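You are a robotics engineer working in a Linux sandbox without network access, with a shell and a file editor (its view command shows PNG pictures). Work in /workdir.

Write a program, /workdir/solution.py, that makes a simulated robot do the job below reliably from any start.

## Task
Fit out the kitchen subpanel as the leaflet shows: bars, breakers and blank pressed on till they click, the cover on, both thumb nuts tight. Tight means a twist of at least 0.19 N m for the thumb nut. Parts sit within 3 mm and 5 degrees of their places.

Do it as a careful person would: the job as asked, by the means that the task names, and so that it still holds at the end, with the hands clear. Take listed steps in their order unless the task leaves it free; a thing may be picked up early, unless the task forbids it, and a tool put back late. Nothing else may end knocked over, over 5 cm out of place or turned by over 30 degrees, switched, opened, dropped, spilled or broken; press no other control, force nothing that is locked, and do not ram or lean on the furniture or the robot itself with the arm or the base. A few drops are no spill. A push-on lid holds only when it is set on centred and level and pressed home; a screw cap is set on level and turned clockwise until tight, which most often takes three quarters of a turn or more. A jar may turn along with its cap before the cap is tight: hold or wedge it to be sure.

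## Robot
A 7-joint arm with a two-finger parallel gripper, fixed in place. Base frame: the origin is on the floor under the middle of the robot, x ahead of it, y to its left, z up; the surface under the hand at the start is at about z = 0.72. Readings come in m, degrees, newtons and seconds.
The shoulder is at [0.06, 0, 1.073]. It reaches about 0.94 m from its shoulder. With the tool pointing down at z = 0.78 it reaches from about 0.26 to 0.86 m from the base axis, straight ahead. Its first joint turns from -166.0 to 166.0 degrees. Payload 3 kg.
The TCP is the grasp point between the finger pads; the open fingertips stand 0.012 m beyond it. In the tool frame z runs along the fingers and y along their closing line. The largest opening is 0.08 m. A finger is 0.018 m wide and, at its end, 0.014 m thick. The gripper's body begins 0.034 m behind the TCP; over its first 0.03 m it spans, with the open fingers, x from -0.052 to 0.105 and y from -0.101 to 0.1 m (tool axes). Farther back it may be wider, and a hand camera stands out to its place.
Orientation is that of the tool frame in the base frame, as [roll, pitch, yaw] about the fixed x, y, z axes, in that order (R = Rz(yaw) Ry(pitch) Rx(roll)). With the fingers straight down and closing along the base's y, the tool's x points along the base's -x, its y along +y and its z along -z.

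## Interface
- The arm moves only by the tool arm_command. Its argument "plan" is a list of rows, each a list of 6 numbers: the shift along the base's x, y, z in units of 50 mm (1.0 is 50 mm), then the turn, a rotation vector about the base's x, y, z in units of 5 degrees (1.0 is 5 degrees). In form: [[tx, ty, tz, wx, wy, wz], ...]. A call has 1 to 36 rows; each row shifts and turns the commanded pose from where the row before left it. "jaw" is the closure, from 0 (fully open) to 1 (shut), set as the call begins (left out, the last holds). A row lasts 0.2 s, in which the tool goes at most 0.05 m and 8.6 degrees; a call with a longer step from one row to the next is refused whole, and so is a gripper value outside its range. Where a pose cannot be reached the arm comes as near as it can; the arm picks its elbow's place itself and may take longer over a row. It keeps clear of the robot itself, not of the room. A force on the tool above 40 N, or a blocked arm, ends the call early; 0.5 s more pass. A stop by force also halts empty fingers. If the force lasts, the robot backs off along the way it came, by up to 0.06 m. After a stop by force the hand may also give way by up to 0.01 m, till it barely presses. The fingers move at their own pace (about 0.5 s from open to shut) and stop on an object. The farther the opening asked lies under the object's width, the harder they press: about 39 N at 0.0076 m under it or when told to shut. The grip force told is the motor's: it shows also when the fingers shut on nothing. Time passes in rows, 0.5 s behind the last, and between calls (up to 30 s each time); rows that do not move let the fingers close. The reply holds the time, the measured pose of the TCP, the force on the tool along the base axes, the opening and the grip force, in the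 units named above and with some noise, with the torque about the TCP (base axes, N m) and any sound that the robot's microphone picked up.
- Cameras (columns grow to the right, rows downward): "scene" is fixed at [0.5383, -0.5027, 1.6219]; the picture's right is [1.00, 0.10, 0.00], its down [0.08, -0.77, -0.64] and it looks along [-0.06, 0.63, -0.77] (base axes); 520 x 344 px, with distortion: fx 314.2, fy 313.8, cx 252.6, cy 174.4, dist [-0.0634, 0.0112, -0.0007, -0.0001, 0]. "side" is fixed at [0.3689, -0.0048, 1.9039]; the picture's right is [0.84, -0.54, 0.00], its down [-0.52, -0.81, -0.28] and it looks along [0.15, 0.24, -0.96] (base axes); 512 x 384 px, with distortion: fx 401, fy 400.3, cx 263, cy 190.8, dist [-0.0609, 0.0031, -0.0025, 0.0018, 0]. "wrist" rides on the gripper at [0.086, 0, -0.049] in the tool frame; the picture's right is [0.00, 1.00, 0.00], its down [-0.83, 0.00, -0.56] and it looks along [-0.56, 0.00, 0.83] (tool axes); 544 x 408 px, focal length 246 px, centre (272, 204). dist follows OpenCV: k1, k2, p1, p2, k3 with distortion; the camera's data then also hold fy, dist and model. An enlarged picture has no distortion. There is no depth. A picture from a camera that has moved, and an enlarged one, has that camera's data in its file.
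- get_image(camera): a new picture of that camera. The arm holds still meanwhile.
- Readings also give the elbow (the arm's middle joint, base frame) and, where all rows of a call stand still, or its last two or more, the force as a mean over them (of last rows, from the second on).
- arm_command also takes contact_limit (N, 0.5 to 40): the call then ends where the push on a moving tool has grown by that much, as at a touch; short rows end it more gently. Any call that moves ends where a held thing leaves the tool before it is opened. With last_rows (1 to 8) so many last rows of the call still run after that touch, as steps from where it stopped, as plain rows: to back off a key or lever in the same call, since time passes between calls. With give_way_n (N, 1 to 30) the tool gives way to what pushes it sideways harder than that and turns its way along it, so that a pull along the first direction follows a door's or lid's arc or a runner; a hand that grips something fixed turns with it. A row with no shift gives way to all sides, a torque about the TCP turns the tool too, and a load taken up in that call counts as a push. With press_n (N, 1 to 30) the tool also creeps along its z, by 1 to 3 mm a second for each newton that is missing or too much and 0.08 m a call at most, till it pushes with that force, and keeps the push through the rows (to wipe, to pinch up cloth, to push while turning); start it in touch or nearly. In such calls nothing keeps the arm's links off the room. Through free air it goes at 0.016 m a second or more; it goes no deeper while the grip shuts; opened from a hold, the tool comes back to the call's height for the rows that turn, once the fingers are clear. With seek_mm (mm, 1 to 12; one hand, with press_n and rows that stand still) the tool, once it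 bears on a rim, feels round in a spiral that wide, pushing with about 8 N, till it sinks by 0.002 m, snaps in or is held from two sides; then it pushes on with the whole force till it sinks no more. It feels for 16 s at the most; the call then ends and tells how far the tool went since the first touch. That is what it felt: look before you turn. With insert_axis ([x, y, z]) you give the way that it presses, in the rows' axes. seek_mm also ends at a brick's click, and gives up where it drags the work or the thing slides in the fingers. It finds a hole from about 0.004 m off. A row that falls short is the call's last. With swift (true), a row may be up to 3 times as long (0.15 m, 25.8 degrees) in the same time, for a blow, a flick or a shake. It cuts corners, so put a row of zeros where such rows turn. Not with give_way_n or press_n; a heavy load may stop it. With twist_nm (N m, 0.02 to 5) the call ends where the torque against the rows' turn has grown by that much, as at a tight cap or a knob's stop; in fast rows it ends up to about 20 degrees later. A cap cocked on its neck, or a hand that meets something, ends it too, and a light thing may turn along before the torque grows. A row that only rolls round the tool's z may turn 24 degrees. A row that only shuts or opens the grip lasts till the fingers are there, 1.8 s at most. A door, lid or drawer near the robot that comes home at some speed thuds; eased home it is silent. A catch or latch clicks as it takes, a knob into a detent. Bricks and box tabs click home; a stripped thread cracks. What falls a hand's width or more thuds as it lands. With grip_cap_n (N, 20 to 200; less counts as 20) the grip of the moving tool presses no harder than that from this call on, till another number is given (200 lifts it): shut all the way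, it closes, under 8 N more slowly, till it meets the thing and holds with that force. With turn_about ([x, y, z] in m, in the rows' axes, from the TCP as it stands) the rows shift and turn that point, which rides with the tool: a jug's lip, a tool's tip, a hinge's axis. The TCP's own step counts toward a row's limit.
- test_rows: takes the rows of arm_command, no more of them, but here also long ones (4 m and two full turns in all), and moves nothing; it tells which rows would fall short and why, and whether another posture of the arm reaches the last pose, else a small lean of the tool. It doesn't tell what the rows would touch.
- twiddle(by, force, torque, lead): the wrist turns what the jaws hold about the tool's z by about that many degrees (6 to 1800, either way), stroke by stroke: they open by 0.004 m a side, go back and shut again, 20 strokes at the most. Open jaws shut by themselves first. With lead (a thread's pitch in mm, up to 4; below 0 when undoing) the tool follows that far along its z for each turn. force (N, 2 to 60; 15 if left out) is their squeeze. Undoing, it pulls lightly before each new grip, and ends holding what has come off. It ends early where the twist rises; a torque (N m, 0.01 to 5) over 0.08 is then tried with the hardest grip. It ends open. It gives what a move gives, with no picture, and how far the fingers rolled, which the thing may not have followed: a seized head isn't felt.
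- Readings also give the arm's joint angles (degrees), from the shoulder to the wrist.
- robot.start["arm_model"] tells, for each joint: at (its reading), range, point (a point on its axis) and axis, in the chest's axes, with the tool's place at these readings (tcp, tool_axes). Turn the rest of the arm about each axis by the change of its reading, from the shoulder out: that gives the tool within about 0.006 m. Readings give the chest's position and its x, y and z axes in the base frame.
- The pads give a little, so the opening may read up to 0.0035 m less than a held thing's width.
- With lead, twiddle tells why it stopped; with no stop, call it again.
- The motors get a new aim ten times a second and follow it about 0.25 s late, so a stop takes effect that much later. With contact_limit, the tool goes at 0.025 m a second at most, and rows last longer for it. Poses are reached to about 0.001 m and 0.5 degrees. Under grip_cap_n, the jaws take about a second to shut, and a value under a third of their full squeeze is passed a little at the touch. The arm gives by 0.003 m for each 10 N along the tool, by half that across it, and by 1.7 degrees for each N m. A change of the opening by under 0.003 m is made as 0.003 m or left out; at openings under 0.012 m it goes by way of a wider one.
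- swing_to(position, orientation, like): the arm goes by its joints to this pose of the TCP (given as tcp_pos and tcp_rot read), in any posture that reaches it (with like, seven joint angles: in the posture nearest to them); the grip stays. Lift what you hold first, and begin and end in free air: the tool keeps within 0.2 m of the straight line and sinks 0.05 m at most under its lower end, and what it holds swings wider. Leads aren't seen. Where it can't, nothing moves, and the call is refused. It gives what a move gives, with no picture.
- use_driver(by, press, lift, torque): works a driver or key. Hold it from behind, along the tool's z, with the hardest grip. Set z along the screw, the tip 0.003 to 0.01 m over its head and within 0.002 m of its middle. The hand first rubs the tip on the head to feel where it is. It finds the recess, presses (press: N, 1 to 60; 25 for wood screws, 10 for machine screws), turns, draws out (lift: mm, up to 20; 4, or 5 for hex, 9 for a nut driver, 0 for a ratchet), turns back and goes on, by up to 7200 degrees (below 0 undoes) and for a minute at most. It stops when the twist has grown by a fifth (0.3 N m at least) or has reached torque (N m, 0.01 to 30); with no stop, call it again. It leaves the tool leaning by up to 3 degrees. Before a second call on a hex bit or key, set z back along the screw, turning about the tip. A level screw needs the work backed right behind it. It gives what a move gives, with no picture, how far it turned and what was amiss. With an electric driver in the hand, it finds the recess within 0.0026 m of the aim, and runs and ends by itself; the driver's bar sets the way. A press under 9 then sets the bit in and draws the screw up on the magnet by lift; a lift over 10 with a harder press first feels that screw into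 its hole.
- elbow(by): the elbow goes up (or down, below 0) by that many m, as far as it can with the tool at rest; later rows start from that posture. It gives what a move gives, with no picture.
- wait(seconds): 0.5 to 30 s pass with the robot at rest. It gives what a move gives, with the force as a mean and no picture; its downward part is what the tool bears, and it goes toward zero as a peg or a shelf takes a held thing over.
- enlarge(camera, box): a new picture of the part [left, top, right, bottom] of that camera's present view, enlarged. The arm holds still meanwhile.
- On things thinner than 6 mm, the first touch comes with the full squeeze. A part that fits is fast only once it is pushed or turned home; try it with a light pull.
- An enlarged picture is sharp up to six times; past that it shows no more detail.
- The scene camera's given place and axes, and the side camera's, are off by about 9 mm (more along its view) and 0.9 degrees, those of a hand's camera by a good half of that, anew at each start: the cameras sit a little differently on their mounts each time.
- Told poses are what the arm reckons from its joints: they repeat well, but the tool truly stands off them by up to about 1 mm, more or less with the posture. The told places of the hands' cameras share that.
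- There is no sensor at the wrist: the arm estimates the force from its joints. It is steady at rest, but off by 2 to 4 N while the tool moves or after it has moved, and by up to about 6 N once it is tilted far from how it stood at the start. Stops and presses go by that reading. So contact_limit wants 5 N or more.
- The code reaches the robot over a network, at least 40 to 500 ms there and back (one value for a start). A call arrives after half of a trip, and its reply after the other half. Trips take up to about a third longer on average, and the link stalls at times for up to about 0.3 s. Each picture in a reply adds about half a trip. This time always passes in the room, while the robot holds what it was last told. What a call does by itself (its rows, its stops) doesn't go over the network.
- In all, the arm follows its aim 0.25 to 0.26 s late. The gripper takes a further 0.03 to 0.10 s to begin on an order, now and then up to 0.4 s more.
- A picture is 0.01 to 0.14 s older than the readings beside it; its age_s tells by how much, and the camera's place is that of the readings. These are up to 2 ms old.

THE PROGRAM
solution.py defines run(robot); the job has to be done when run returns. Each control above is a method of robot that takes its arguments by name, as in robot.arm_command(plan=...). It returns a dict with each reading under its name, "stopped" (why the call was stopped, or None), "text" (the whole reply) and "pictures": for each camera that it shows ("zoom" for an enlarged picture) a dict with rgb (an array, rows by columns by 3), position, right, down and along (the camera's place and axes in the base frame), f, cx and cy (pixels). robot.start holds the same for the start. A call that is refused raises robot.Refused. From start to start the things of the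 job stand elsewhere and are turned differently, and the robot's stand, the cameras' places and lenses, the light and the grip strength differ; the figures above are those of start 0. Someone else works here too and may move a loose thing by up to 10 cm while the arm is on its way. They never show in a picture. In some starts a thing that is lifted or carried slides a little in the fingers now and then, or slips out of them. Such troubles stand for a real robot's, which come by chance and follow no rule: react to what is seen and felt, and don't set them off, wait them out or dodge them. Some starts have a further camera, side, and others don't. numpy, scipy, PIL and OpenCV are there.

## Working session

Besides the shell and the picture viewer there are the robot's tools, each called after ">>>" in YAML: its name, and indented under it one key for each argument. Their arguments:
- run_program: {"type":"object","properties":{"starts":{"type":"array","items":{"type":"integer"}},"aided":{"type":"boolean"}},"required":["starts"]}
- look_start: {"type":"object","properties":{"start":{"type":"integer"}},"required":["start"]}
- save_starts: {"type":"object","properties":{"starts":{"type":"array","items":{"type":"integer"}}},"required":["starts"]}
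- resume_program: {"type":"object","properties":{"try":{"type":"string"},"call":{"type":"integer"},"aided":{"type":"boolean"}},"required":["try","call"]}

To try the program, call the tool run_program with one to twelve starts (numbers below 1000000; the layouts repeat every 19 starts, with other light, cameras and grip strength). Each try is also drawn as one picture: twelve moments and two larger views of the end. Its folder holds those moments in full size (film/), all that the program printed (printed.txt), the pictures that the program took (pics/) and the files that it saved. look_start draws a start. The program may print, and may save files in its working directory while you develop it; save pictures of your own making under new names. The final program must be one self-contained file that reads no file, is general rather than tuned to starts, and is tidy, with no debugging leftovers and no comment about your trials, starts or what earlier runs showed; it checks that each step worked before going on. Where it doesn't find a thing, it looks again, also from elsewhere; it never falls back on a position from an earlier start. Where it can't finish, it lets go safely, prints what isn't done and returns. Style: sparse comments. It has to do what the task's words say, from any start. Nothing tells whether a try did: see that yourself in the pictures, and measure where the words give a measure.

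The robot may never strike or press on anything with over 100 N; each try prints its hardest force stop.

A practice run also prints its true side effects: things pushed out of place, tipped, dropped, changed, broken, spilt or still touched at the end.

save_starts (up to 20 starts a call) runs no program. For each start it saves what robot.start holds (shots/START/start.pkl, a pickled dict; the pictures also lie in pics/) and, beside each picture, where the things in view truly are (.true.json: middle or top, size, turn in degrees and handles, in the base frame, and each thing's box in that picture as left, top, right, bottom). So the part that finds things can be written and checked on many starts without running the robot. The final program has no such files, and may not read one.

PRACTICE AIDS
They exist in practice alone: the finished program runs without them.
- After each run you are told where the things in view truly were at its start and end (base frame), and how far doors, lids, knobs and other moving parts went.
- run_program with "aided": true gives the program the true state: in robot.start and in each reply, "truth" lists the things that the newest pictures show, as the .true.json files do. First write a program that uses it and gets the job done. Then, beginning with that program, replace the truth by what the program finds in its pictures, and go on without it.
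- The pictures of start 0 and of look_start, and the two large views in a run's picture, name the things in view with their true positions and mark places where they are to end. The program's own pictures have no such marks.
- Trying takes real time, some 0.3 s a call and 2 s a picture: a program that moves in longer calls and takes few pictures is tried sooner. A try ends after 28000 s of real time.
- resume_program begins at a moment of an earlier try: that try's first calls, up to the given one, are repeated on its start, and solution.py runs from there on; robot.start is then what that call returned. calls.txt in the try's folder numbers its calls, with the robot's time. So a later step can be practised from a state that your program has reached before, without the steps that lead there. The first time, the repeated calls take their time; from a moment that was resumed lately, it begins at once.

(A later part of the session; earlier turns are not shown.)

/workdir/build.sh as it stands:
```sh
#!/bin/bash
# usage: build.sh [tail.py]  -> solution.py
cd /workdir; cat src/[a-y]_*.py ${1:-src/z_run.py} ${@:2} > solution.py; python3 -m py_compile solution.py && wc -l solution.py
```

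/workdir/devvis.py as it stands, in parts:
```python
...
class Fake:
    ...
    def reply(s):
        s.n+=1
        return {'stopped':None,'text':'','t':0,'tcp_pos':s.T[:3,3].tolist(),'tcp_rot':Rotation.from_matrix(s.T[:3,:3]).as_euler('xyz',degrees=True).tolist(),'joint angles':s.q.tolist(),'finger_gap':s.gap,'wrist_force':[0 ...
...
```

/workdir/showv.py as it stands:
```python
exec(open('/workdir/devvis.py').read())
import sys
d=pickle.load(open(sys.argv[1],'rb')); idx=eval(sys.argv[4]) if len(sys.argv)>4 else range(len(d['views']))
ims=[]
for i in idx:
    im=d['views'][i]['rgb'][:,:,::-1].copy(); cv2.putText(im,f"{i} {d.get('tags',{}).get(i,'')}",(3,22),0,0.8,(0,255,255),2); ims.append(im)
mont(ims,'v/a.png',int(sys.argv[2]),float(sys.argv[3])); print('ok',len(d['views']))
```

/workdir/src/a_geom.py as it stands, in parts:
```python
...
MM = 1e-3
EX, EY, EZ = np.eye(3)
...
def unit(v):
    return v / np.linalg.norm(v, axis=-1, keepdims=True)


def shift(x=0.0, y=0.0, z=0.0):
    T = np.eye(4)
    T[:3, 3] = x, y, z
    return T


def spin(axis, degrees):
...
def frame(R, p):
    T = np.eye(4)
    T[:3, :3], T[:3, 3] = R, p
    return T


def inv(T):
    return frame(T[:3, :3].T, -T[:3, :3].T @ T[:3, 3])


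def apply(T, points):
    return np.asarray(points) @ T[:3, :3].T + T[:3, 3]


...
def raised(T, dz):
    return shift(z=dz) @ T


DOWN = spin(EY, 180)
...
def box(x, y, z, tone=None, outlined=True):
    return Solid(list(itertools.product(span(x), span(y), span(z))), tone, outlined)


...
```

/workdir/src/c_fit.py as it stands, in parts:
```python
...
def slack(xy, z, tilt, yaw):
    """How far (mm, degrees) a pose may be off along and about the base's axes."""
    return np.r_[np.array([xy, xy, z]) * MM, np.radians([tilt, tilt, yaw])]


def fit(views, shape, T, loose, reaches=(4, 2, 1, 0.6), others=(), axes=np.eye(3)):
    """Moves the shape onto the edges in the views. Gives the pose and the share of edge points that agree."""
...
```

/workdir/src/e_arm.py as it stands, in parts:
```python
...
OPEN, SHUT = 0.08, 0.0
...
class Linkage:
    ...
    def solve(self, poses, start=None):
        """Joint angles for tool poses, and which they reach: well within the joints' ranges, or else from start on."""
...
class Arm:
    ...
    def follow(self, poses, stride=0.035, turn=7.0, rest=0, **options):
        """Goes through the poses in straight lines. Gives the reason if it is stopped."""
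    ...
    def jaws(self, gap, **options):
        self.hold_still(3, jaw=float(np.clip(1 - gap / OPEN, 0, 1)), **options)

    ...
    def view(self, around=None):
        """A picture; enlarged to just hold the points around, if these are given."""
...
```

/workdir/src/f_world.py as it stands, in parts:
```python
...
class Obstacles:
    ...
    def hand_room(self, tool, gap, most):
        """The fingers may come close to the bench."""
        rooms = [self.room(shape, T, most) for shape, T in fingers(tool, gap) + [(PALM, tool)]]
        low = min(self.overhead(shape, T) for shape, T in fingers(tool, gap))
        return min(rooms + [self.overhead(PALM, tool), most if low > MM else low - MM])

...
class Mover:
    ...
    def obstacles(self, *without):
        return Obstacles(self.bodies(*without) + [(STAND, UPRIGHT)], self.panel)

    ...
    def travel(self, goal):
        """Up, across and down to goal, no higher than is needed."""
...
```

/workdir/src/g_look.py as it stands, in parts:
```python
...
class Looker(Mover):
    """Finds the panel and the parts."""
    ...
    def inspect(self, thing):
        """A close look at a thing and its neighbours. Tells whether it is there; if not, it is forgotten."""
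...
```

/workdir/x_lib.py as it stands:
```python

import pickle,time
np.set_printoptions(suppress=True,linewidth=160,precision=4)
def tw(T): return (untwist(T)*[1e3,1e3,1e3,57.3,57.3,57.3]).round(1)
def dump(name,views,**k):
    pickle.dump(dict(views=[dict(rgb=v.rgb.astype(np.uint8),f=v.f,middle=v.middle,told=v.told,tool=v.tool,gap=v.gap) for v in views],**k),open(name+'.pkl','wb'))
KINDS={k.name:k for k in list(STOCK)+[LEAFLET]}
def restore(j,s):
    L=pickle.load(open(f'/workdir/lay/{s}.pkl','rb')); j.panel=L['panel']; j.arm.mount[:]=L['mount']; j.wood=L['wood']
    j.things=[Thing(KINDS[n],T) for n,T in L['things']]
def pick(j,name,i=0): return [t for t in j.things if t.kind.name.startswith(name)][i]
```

View /workdir/start0/pics/000_side.png

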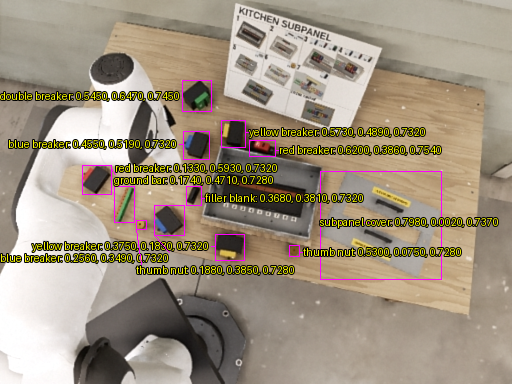

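```bash
cd /workdir; cat > x_bar.py <<'EOF'
def run(robot):
    j=Looker(robot); restore(j,0); a=j.arm; V=[]
    def say(tag,fitit=False):
        o=''
        if fitit:
            v=a.view(apply(F,box(70,30,(0,25)).corners)); V.append(v)
            c=[fit([v],b.kind.shape,F@shift(y=dy*MM)@spin(EX,-r)@inv(F)@T0,slack(4,2,8,2),(2,1,.6)) for r in range(0,101,12) for dy in (-6,0,6)]
            U,ag=max(c,key=lambda f:f[1]); o=f"ag {ag:.2f} al {90-np.degrees(np.arccos(U[2,2])):.0f} edge {(apply(inv(F)@U,[0,low*.00775,0])*1e3).round(1)}"
        print(' ',tag,((apply(inv(F),a.tool[:3,3])-apply(inv(F),a.aim[:3,3]))*1e3).round(1),(np.array(a.reply['wrist_force'])@F[:3,:3]).round(1),o)
    for name,be,d,press in (('neutral',20,3,2.0),('ground',12,3,2.0)):
        b=pick(j,name)
        j.inspect(b); print(name,be,d,press,'tilt',np.degrees(np.arccos(b.pose[2,2])).round())
        a.jaws(SHUT)
        out=unit(-b.pose[:3,2]*[1,1,0]); low=min((-1,1),key=lambda s:apply(b.pose,[0,s*.00775,0])[2])
        o=apply(b.pose,[0,low*.00775,.009])+.009*out; o[2]=j.ground; T0=b.pose
        F=frame(np.c_[np.cross(out,EZ),out,EZ],o)
        def tool(y,z,at,sgn): return F@shift(0,y*MM,z*MM)@spin(EX,-be)@shift(0,(9-at)*MM,12*MM)@spin(EZ,90*sgn)@DOWN
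        def pose(al,up=0):
            c,s=np.cos(np.radians(al)),np.sin(np.radians(al))
            if al<0: return tool(-9+9*c+15.5*s,15.5*c-9*s+up,9+d,sgn)
            if al<be: return tool(15.5*s,15.5*c+up,9+d,sgn)
            return tool(15.5*s-9*c,15.5*c+9*s+up,d,sgn)
        ob=j.obstacles(b)
        def cost(s):
            T=tool(0,20,9,s); q,ok=j.linkage.solve(T); return (not ok[0],ob.hand_room(T,0,.01)<.005,s*-1)
        sgn=min((1,-1),key=cost); print(sgn,cost(sgn))
        j.travel(pose(-9.6,40))
        a.follow([pose(-9.6,4)],rest=2); say('near')
        a.follow([pose(-9.6,-press)],stride=.002,rest=2); say('press')
        for a0,a1 in ((-9.6,0),(0,be),(be,38),(38,50),(50,60)):
            a.follow([pose(al,-press) for al in np.linspace(a0,a1,6)[1:]],rest=2); say(f'arc{a1}',True)
        a.follow([shift(*(out*.008))@a.aim],stride=.002); say('on',True)
        a.follow([shift(*(out*.012))@a.aim],stride=.002);  a.follow([raised(a.aim,.03)]); say('end',True)
        dump('bar',V)
    # friction of the finger on the bench
    T=F@shift(0,.05,.012)@spin(EZ,90*sgn)@DOWN
    j.travel(raised(T,.05)); a.follow([raised(T,.003)],rest=2); say('free')
    for dz in (0,-1,-2,-4):
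        a.follow([raised(T,dz*MM)],stride=.001,rest=3); say(f'bench {dz}')
    for k in range(4):
        a.follow([shift(*(out*.002))@a.aim],stride=.001,rest=2); say('drag')
    a.follow([raised(a.aim,.05)])
EOF
./build.sh x_lib.py x_bar.py
```

```text
1115 solution.py
```

>>> run_program:
  starts: [0]

```text
start 0: the program crashed; ended at 66 s after 45 calls; force stops 0; side effects: none; picture: runs/014_start0/film.png
truly, at the start (base frame, m): subpanel cover middle [0.798, 0.002, 0.737], turned -57.0 degrees; neutral bar middle [0.277, 0.646, 0.728], turned -178.0 degrees; ground bar middle [0.174, 0.471, 0.728], turned -140.0 degrees; double breaker middle [0.545, 0.647, 0.745], turned -55.0 degrees; red breaker middle [0.62, 0.386, 0.754], turned 37.0 degrees; blue breaker middle [0.455, 0.519, 0.732], turned 157.0 degrees; yellow breaker middle [0.375, 0.183, 0.732], turned -106.0 degrees; yellow breaker middle [0.573, 0.489, 0.732], turned 165.0 degrees; red breaker middle [0.133, 0.593, 0.732], turned 142.0 degrees; blue breaker middle [0.256, 0.349, 0.732], turned -147.0 degrees; thumb nut middle [0.188, 0.385, 0.728], turned 110.0 degrees; thumb nut middle [0.53, 0.075, 0.728], turned -146.0 degrees; filler blank middle [0.368, 0.381, 0.732], turned 126.0 degrees
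truly, at the end (base frame, m): subpanel cover middle [0.798, 0.002, 0.737], turned -57.0 degrees; neutral bar middle [0.277, 0.648, 0.728], turned -177.0 degrees; ground bar middle [0.173, 0.473, 0.728], turned -141.0 degrees; double breaker middle [0.545, 0.647, 0.745], turned -55.0 degrees; red breaker middle [0.62, 0.386, 0.754], turned 37.0 degrees; blue breaker middle [0.455, 0.519, 0.732], turned 157.0 degrees; yellow breaker middle [0.375, 0.183, 0.732], turned -106.0 degrees; yellow breaker middle [0.573, 0.489, 0.732], turned 165.0 degrees; red breaker middle [0.133, 0.593, 0.732], turned 142.0 degrees; blue breaker middle [0.256, 0.349, 0.732], turned -147.0 degrees; thumb nut middle [0.188, 0.385, 0.728], turned 110.0 degrees; thumb nut middle [0.53, 0.075, 0.728], turned -146.0 degrees; filler blank middle [0.368, 0.381, 0.732], turned 126.0 degrees
neutral 20 3 2.0 tilt 100.0
1 (False, False, -1)
  near [0.1 0.3 0.4] [ 0.5 -0.   0.2] 
  press [-0.   0.3  2.1] [0.7 1.6 4.3] 
  arc0 [-0.  -0.2  2.1] [1.1 1.7 5. ] ag 0.78 al -4 edge [-0.  -0.5 -1.1]
  arc20 [ 0.5 -0.1  0.8] [ 0.3 -0.3  2.3] ag 0.79 al -4 edge [ 0.6 -1.1 -0.8]
  arc38 [ 0.7 -0.2 -0.3] [ 0.4 -0.2  0.7] ag 0.99 al -15 edge [ 0.4 -0.8  1. ]
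  arc50 [ 0.7 -0.6  0.4] [ 0.4 -0.3  1.1] ag 0.93 al -13 edge [ 0.2 -1.3  0.6]
  arc60 [ 0.8 -0.2  0.8] [-0.  -0.3  0.4] ag 0.91 al -11 edge [ 0.4 -1.5  0.4]
  on [ 0.3 -0.2  0.5] [-0.8 -1.   0.6] ag 0.91 al -12 edge [ 0.1 -1.6  0.6]
  end [0.3 0.  0.2] [-1.2 -0.1  0.2] ag 0.98 al -11 edge [ 0.6 -1.7  0.4]
ground 12 3 2.0 tilt 100.0
1 (False, False, -1)
  near [-0.   0.1  0.3] [-1.8  0.1  0.1] 
  press [-0.3  0.3  1.4] [-0.8  1.7  4.9] 
  arc0 [-0.1  0.4  2.4] [-0.5  1.2  7.4] ag 0.82 al 8 edge [-0.5 -1.6 -1.1]
  arc12 [-0.6 -0.7  2.4] [-1.3 -0.6  5.2] ag 0.82 al 10 edge [-0.5 -1.4 -1.5]
  arc38 [-0.1 -0.8 -0.3] [-1.5  0.1  0.3] ag 0.71 al -7 edge [-0.7 -3.4  0.7]
  arc50 [-0.2 -0.3  0.5] [-1.4  0.1 -0.2] ag 0.68 al -6 edge [-0.3 -3.9  0.8]
  arc60 [-0.2  0.3 -0.2] [-1.2  0.4  0.3] ag 0.60 al -3 edge [-0.2 -5.1  1.8]
  on [-0.2 -0.3 -0.2] [-1.1  0.8  0.5] ag 0.91 al -15 edge [-0.4 -0.5  0.5]
  end [ 0.1 -0.4 -0.2] [-0.3  0.1  0.4] ag 0.93 al -9 edge [-0.3 -1.8  0.2]
Traceback (most recent call last):
  File "solution.py", line 1110, in run
    j.travel(raised(T,.05)); a.follow([raised(T,.003)],rest=2); say('free')
    ~~~~~~~~^^^^^^^^^^^^^^^
  File "solution.py", line 892, in travel
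    raise Trouble('no free way')
<run_path>.Trouble: no free way
```

```bash
cd /workdir; python3 showv.py runs/014_start0/bar.pkl 4 0.7 "[0,1,2,3,7,8,9,13]"
```

```text
ok 14
```

View /workdir/v/a.png

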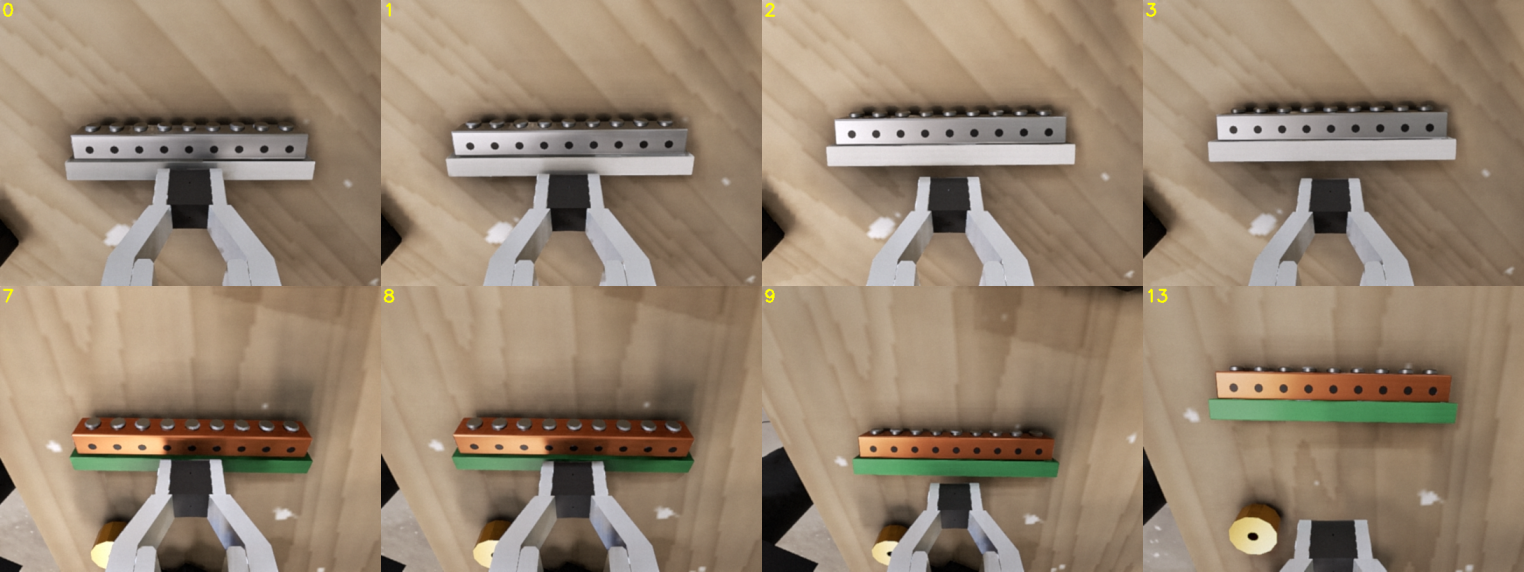

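```bash
cd /workdir; cat > x_bar.py <<'EOF'
def run(robot):
    j=Looker(robot); restore(j,0); a=j.arm; V=[]
    def say(tag,fitit=False):
        o=''
        if fitit:
            v=a.view(apply(F,box(60,30,(0,25)).corners)); V.append(v)
            c=[fit([v],b.kind.shape,F@shift(y=dy*MM)@spin(EX,-r)@inv(F)@T0,slack(4,1,8,2),(2,1,.6)) for r in range(0,101,12) for dy in (-6,0,6)]
            U,ag=max(c,key=lambda f:f[1]); o=f"ag {ag:.2f} al {90-np.degrees(np.arccos(U[2,2])):.0f} edge {(apply(inv(F)@U,[0,low*.00775,0])*1e3).round(1)}"
        print(' ',tag,((apply(inv(F),a.tool[:3,3])-apply(inv(F),a.aim[:3,3]))*1e3).round(1),(np.array(a.reply['wrist_force'])@F[:3,:3]).round(1),o)
    for name,be,zc,press in (('neutral',-8,5,2.0),('ground',-8,7,2.0)):
        b=pick(j,name)
        j.inspect(b); print(name,be,zc,press,'tilt',np.degrees(np.arccos(b.pose[2,2])).round())
        a.jaws(.036); g=a.gap
        out=unit(-b.pose[:3,2]*[1,1,0]); low=min((-1,1),key=lambda s:apply(b.pose,[0,s*.00775,0])[2])
        o=apply(b.pose,[0,low*.00775,.009])+.009*out; o[2]=j.ground; T0=b.pose
        F=frame(np.c_[np.cross(out,EZ),out,EZ],o)
        def tool(y,z,sgn): return F@shift(0,y*MM,z*MM)@spin(EX,-be)@shift(0,-g/2,12*MM)@spin(EZ,90+90*sgn)@DOWN
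        def pose(al,up=0):
            c,s=np.cos(np.radians(al)),np.sin(np.radians(al))
            if al<0: return tool(-9+(9-zc)*c+15.5*s,15.5*c-(9-zc)*s+up,sgn)
            return tool(15.5*s-zc*c,15.5*c+zc*s+up,sgn)
        ob=j.obstacles(b)
        def cost(s):
            T=tool(0,15,s); q,ok=j.linkage.solve(T); return (not ok[0],ob.hand_room(T,g,.01)<.005,abs(q[0][6]+45))
        sgn=min((1,-1),key=cost); print(sgn,cost(sgn))
        j.travel(pose(-9.6,40))
        a.follow([pose(-9.6,4)],rest=2); say('near')
        a.follow([pose(-9.6,-press)],stride=.002,rest=2); say('press')
        for a0,a1 in ((-9.6,5),(5,20),(20,35),(35,48),(48,60),(60,70)):
            a.follow([pose(al,-press) for al in np.linspace(a0,a1,6)[1:]],rest=2); say(f'arc{a1}',True)
        a.follow([shift(*(out*.008))@a.aim],stride=.002); say('on',True)
        a.follow([raised(a.aim,.03)]); say('end',True)
        dump('bar',V)
EOF
./build.sh x_lib.py x_bar.py
```

```text
1106 solution.py
```

>>> run_program:
  starts: [0]

```text
start 0: the program ran to its end; ended at 63 s after 47 calls; force stops 0; side effects: none; picture: runs/015_start0/film.png
truly, at the start (base frame, m): subpanel cover middle [0.798, 0.002, 0.737], turned -57.0 degrees; neutral bar middle [0.277, 0.646, 0.728], turned -178.0 degrees; ground bar middle [0.174, 0.471, 0.728], turned -140.0 degrees; double breaker middle [0.545, 0.647, 0.745], turned -55.0 degrees; red breaker middle [0.62, 0.386, 0.754], turned 37.0 degrees; blue breaker middle [0.455, 0.519, 0.732], turned 157.0 degrees; yellow breaker middle [0.375, 0.183, 0.732], turned -106.0 degrees; yellow breaker middle [0.573, 0.489, 0.732], turned 165.0 degrees; red breaker middle [0.133, 0.593, 0.732], turned 142.0 degrees; blue breaker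 middle [0.256, 0.349, 0.732], turned -147.0 degrees; thumb nut middle [0.188, 0.385, 0.728], turned 110.0 degrees; thumb nut middle [0.53, 0.075, 0.728], turned -146.0 degrees; filler blank middle [0.368, 0.381, 0.732], turned 126.0 degrees
truly, at the end (base frame, m): subpanel cover middle [0.798, 0.002, 0.737], turned -57.0 degrees; neutral bar middle [0.277, 0.632, 0.73], turned -178.0 degrees; ground bar middle [0.178, 0.466, 0.728], turned -140.0 degrees; double breaker middle [0.545, 0.647, 0.745], turned -55.0 degrees; red breaker middle [0.62, 0.386, 0.754], turned 37.0 degrees; blue breaker middle [0.455, 0.519, 0.732], turned 157.0 degrees; yellow breaker middle [0.375, 0.183, 0.732], turned -106.0 degrees; yellow breaker middle [0.573, 0.489, 0.732], turned 165.0 degrees; red breaker middle [0.133, 0.593, 0.732], turned 142.0 degrees; blue breaker middle [0.256, 0.349, 0.732], turned -147.0 degrees; thumb nut middle [0.188, 0.385, 0.728], turned 110.0 degrees; thumb nut middle [0.53, 0.075, 0.728], turned -146.0 degrees; filler blank middle [0.368, 0.381, 0.732], turned 126.0 degrees
neutral -8 5 2.0 tilt 100.0
-1 (False, False, np.float64(62.92325486331184))
  near [-0.2 -0.   0.5] [-1.  -0.6  0.1] 
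  press [-0.  -0.7  2.4] [-0.4 -0.5  2.8] 
  arc5 [-0.2 -0.2  2.3] [ 0.  -2.1  4.6] ag 0.85 al 3 edge [-1.4 -0.2  0.3]
  arc20 [-0.3 -0.4  2.2] [ 0.6 -1.4  4.4] ag 0.72 al 18 edge [-0.8 -0.3  0.6]
  arc35 [ 0.1 -0.2  2.2] [0.6 0.1 4.8] ag 0.63 al 72 edge [-0.4 -4.2  0.6]
  arc48 [ 1.  -0.3 -0.4] [-0.  -0.8  0.5] ag 0.79 al 63 edge [-0.6 -5.6  0.3]
  arc60 [ 0.5 -0.1 -0.2] [-0.2 -0.8  0.2] ag 0.87 al 89 edge [-0.3 -6.1  0.2]
  arc70 [0.6 0.2 0.7] [-0.1 -0.9  0.4] ag 0.87 al 89 edge [-0.4 -6.   0.3]
  on [ 0.4 -0.1  0.1] [-1.2 -1.5  0. ] ag 0.85 al 89 edge [-0.4 -5.9  0.3]
  end [0.6 0.3 0.6] [-1.  -0.9  0.2] ag 0.84 al 89 edge [-0.5 -6.   0.3]
ground -8 7 2.0 tilt 100.0
-1 (False, False, np.float64(84.63856361539834))
  near [ 0.  -0.3  0.3] [-0.6  0.1 -0.6] 
  press [-0.2 -0.2  2.7] [0.7 1.5 6.8] 
  arc5 [-0.7 -1.2  2.1] [-0.4 -0.3  3.8] ag 0.72 al -3 edge [ 1.2  0.4 -0.2]
  arc20 [-0.  -0.2  1.5] [-1.1 -0.2  2.3] ag 0.63 al 4 edge [-0.2 -0.6  0.4]
  arc35 [-0.2  0.3  1.2] [-1.1  0.8  2.4] ag 0.76 al 25 edge [-0.2 -0.6 -0.2]
  arc48 [ 0.3 -0.   0.2] [-1.7  0.1 -0.9] ag 0.98 al -7 edge [ 0.1 -7.   0.1]
  arc60 [-0.1  0.7 -0.2] [-1.5  0.1 -1. ] ag 0.59 al 1 edge [-0.6 -5.8  0. ]
  arc70 [-0.   0.3  0.2] [-1.6  0.1 -1.5] ag 0.98 al -8 edge [ 0.2 -1.8  0.3]
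  on [-0.3  0.3 -0.1] [-0.3 -1.  -1. ] ag 0.97 al -5 edge [-0.1  6.1 -0.1]
  end [ 0.2  1.2 -0.4] [-0.9 -0.1 -0.7] ag 0.95 al -10 edge [0.3 5.9 0.6]
```

```bash
cd /workdir; python3 showv.py runs/015_start0/bar.pkl 4 0.7 "[1,2,3,4,9,10,11,13]"
```

```text
ok 16
```

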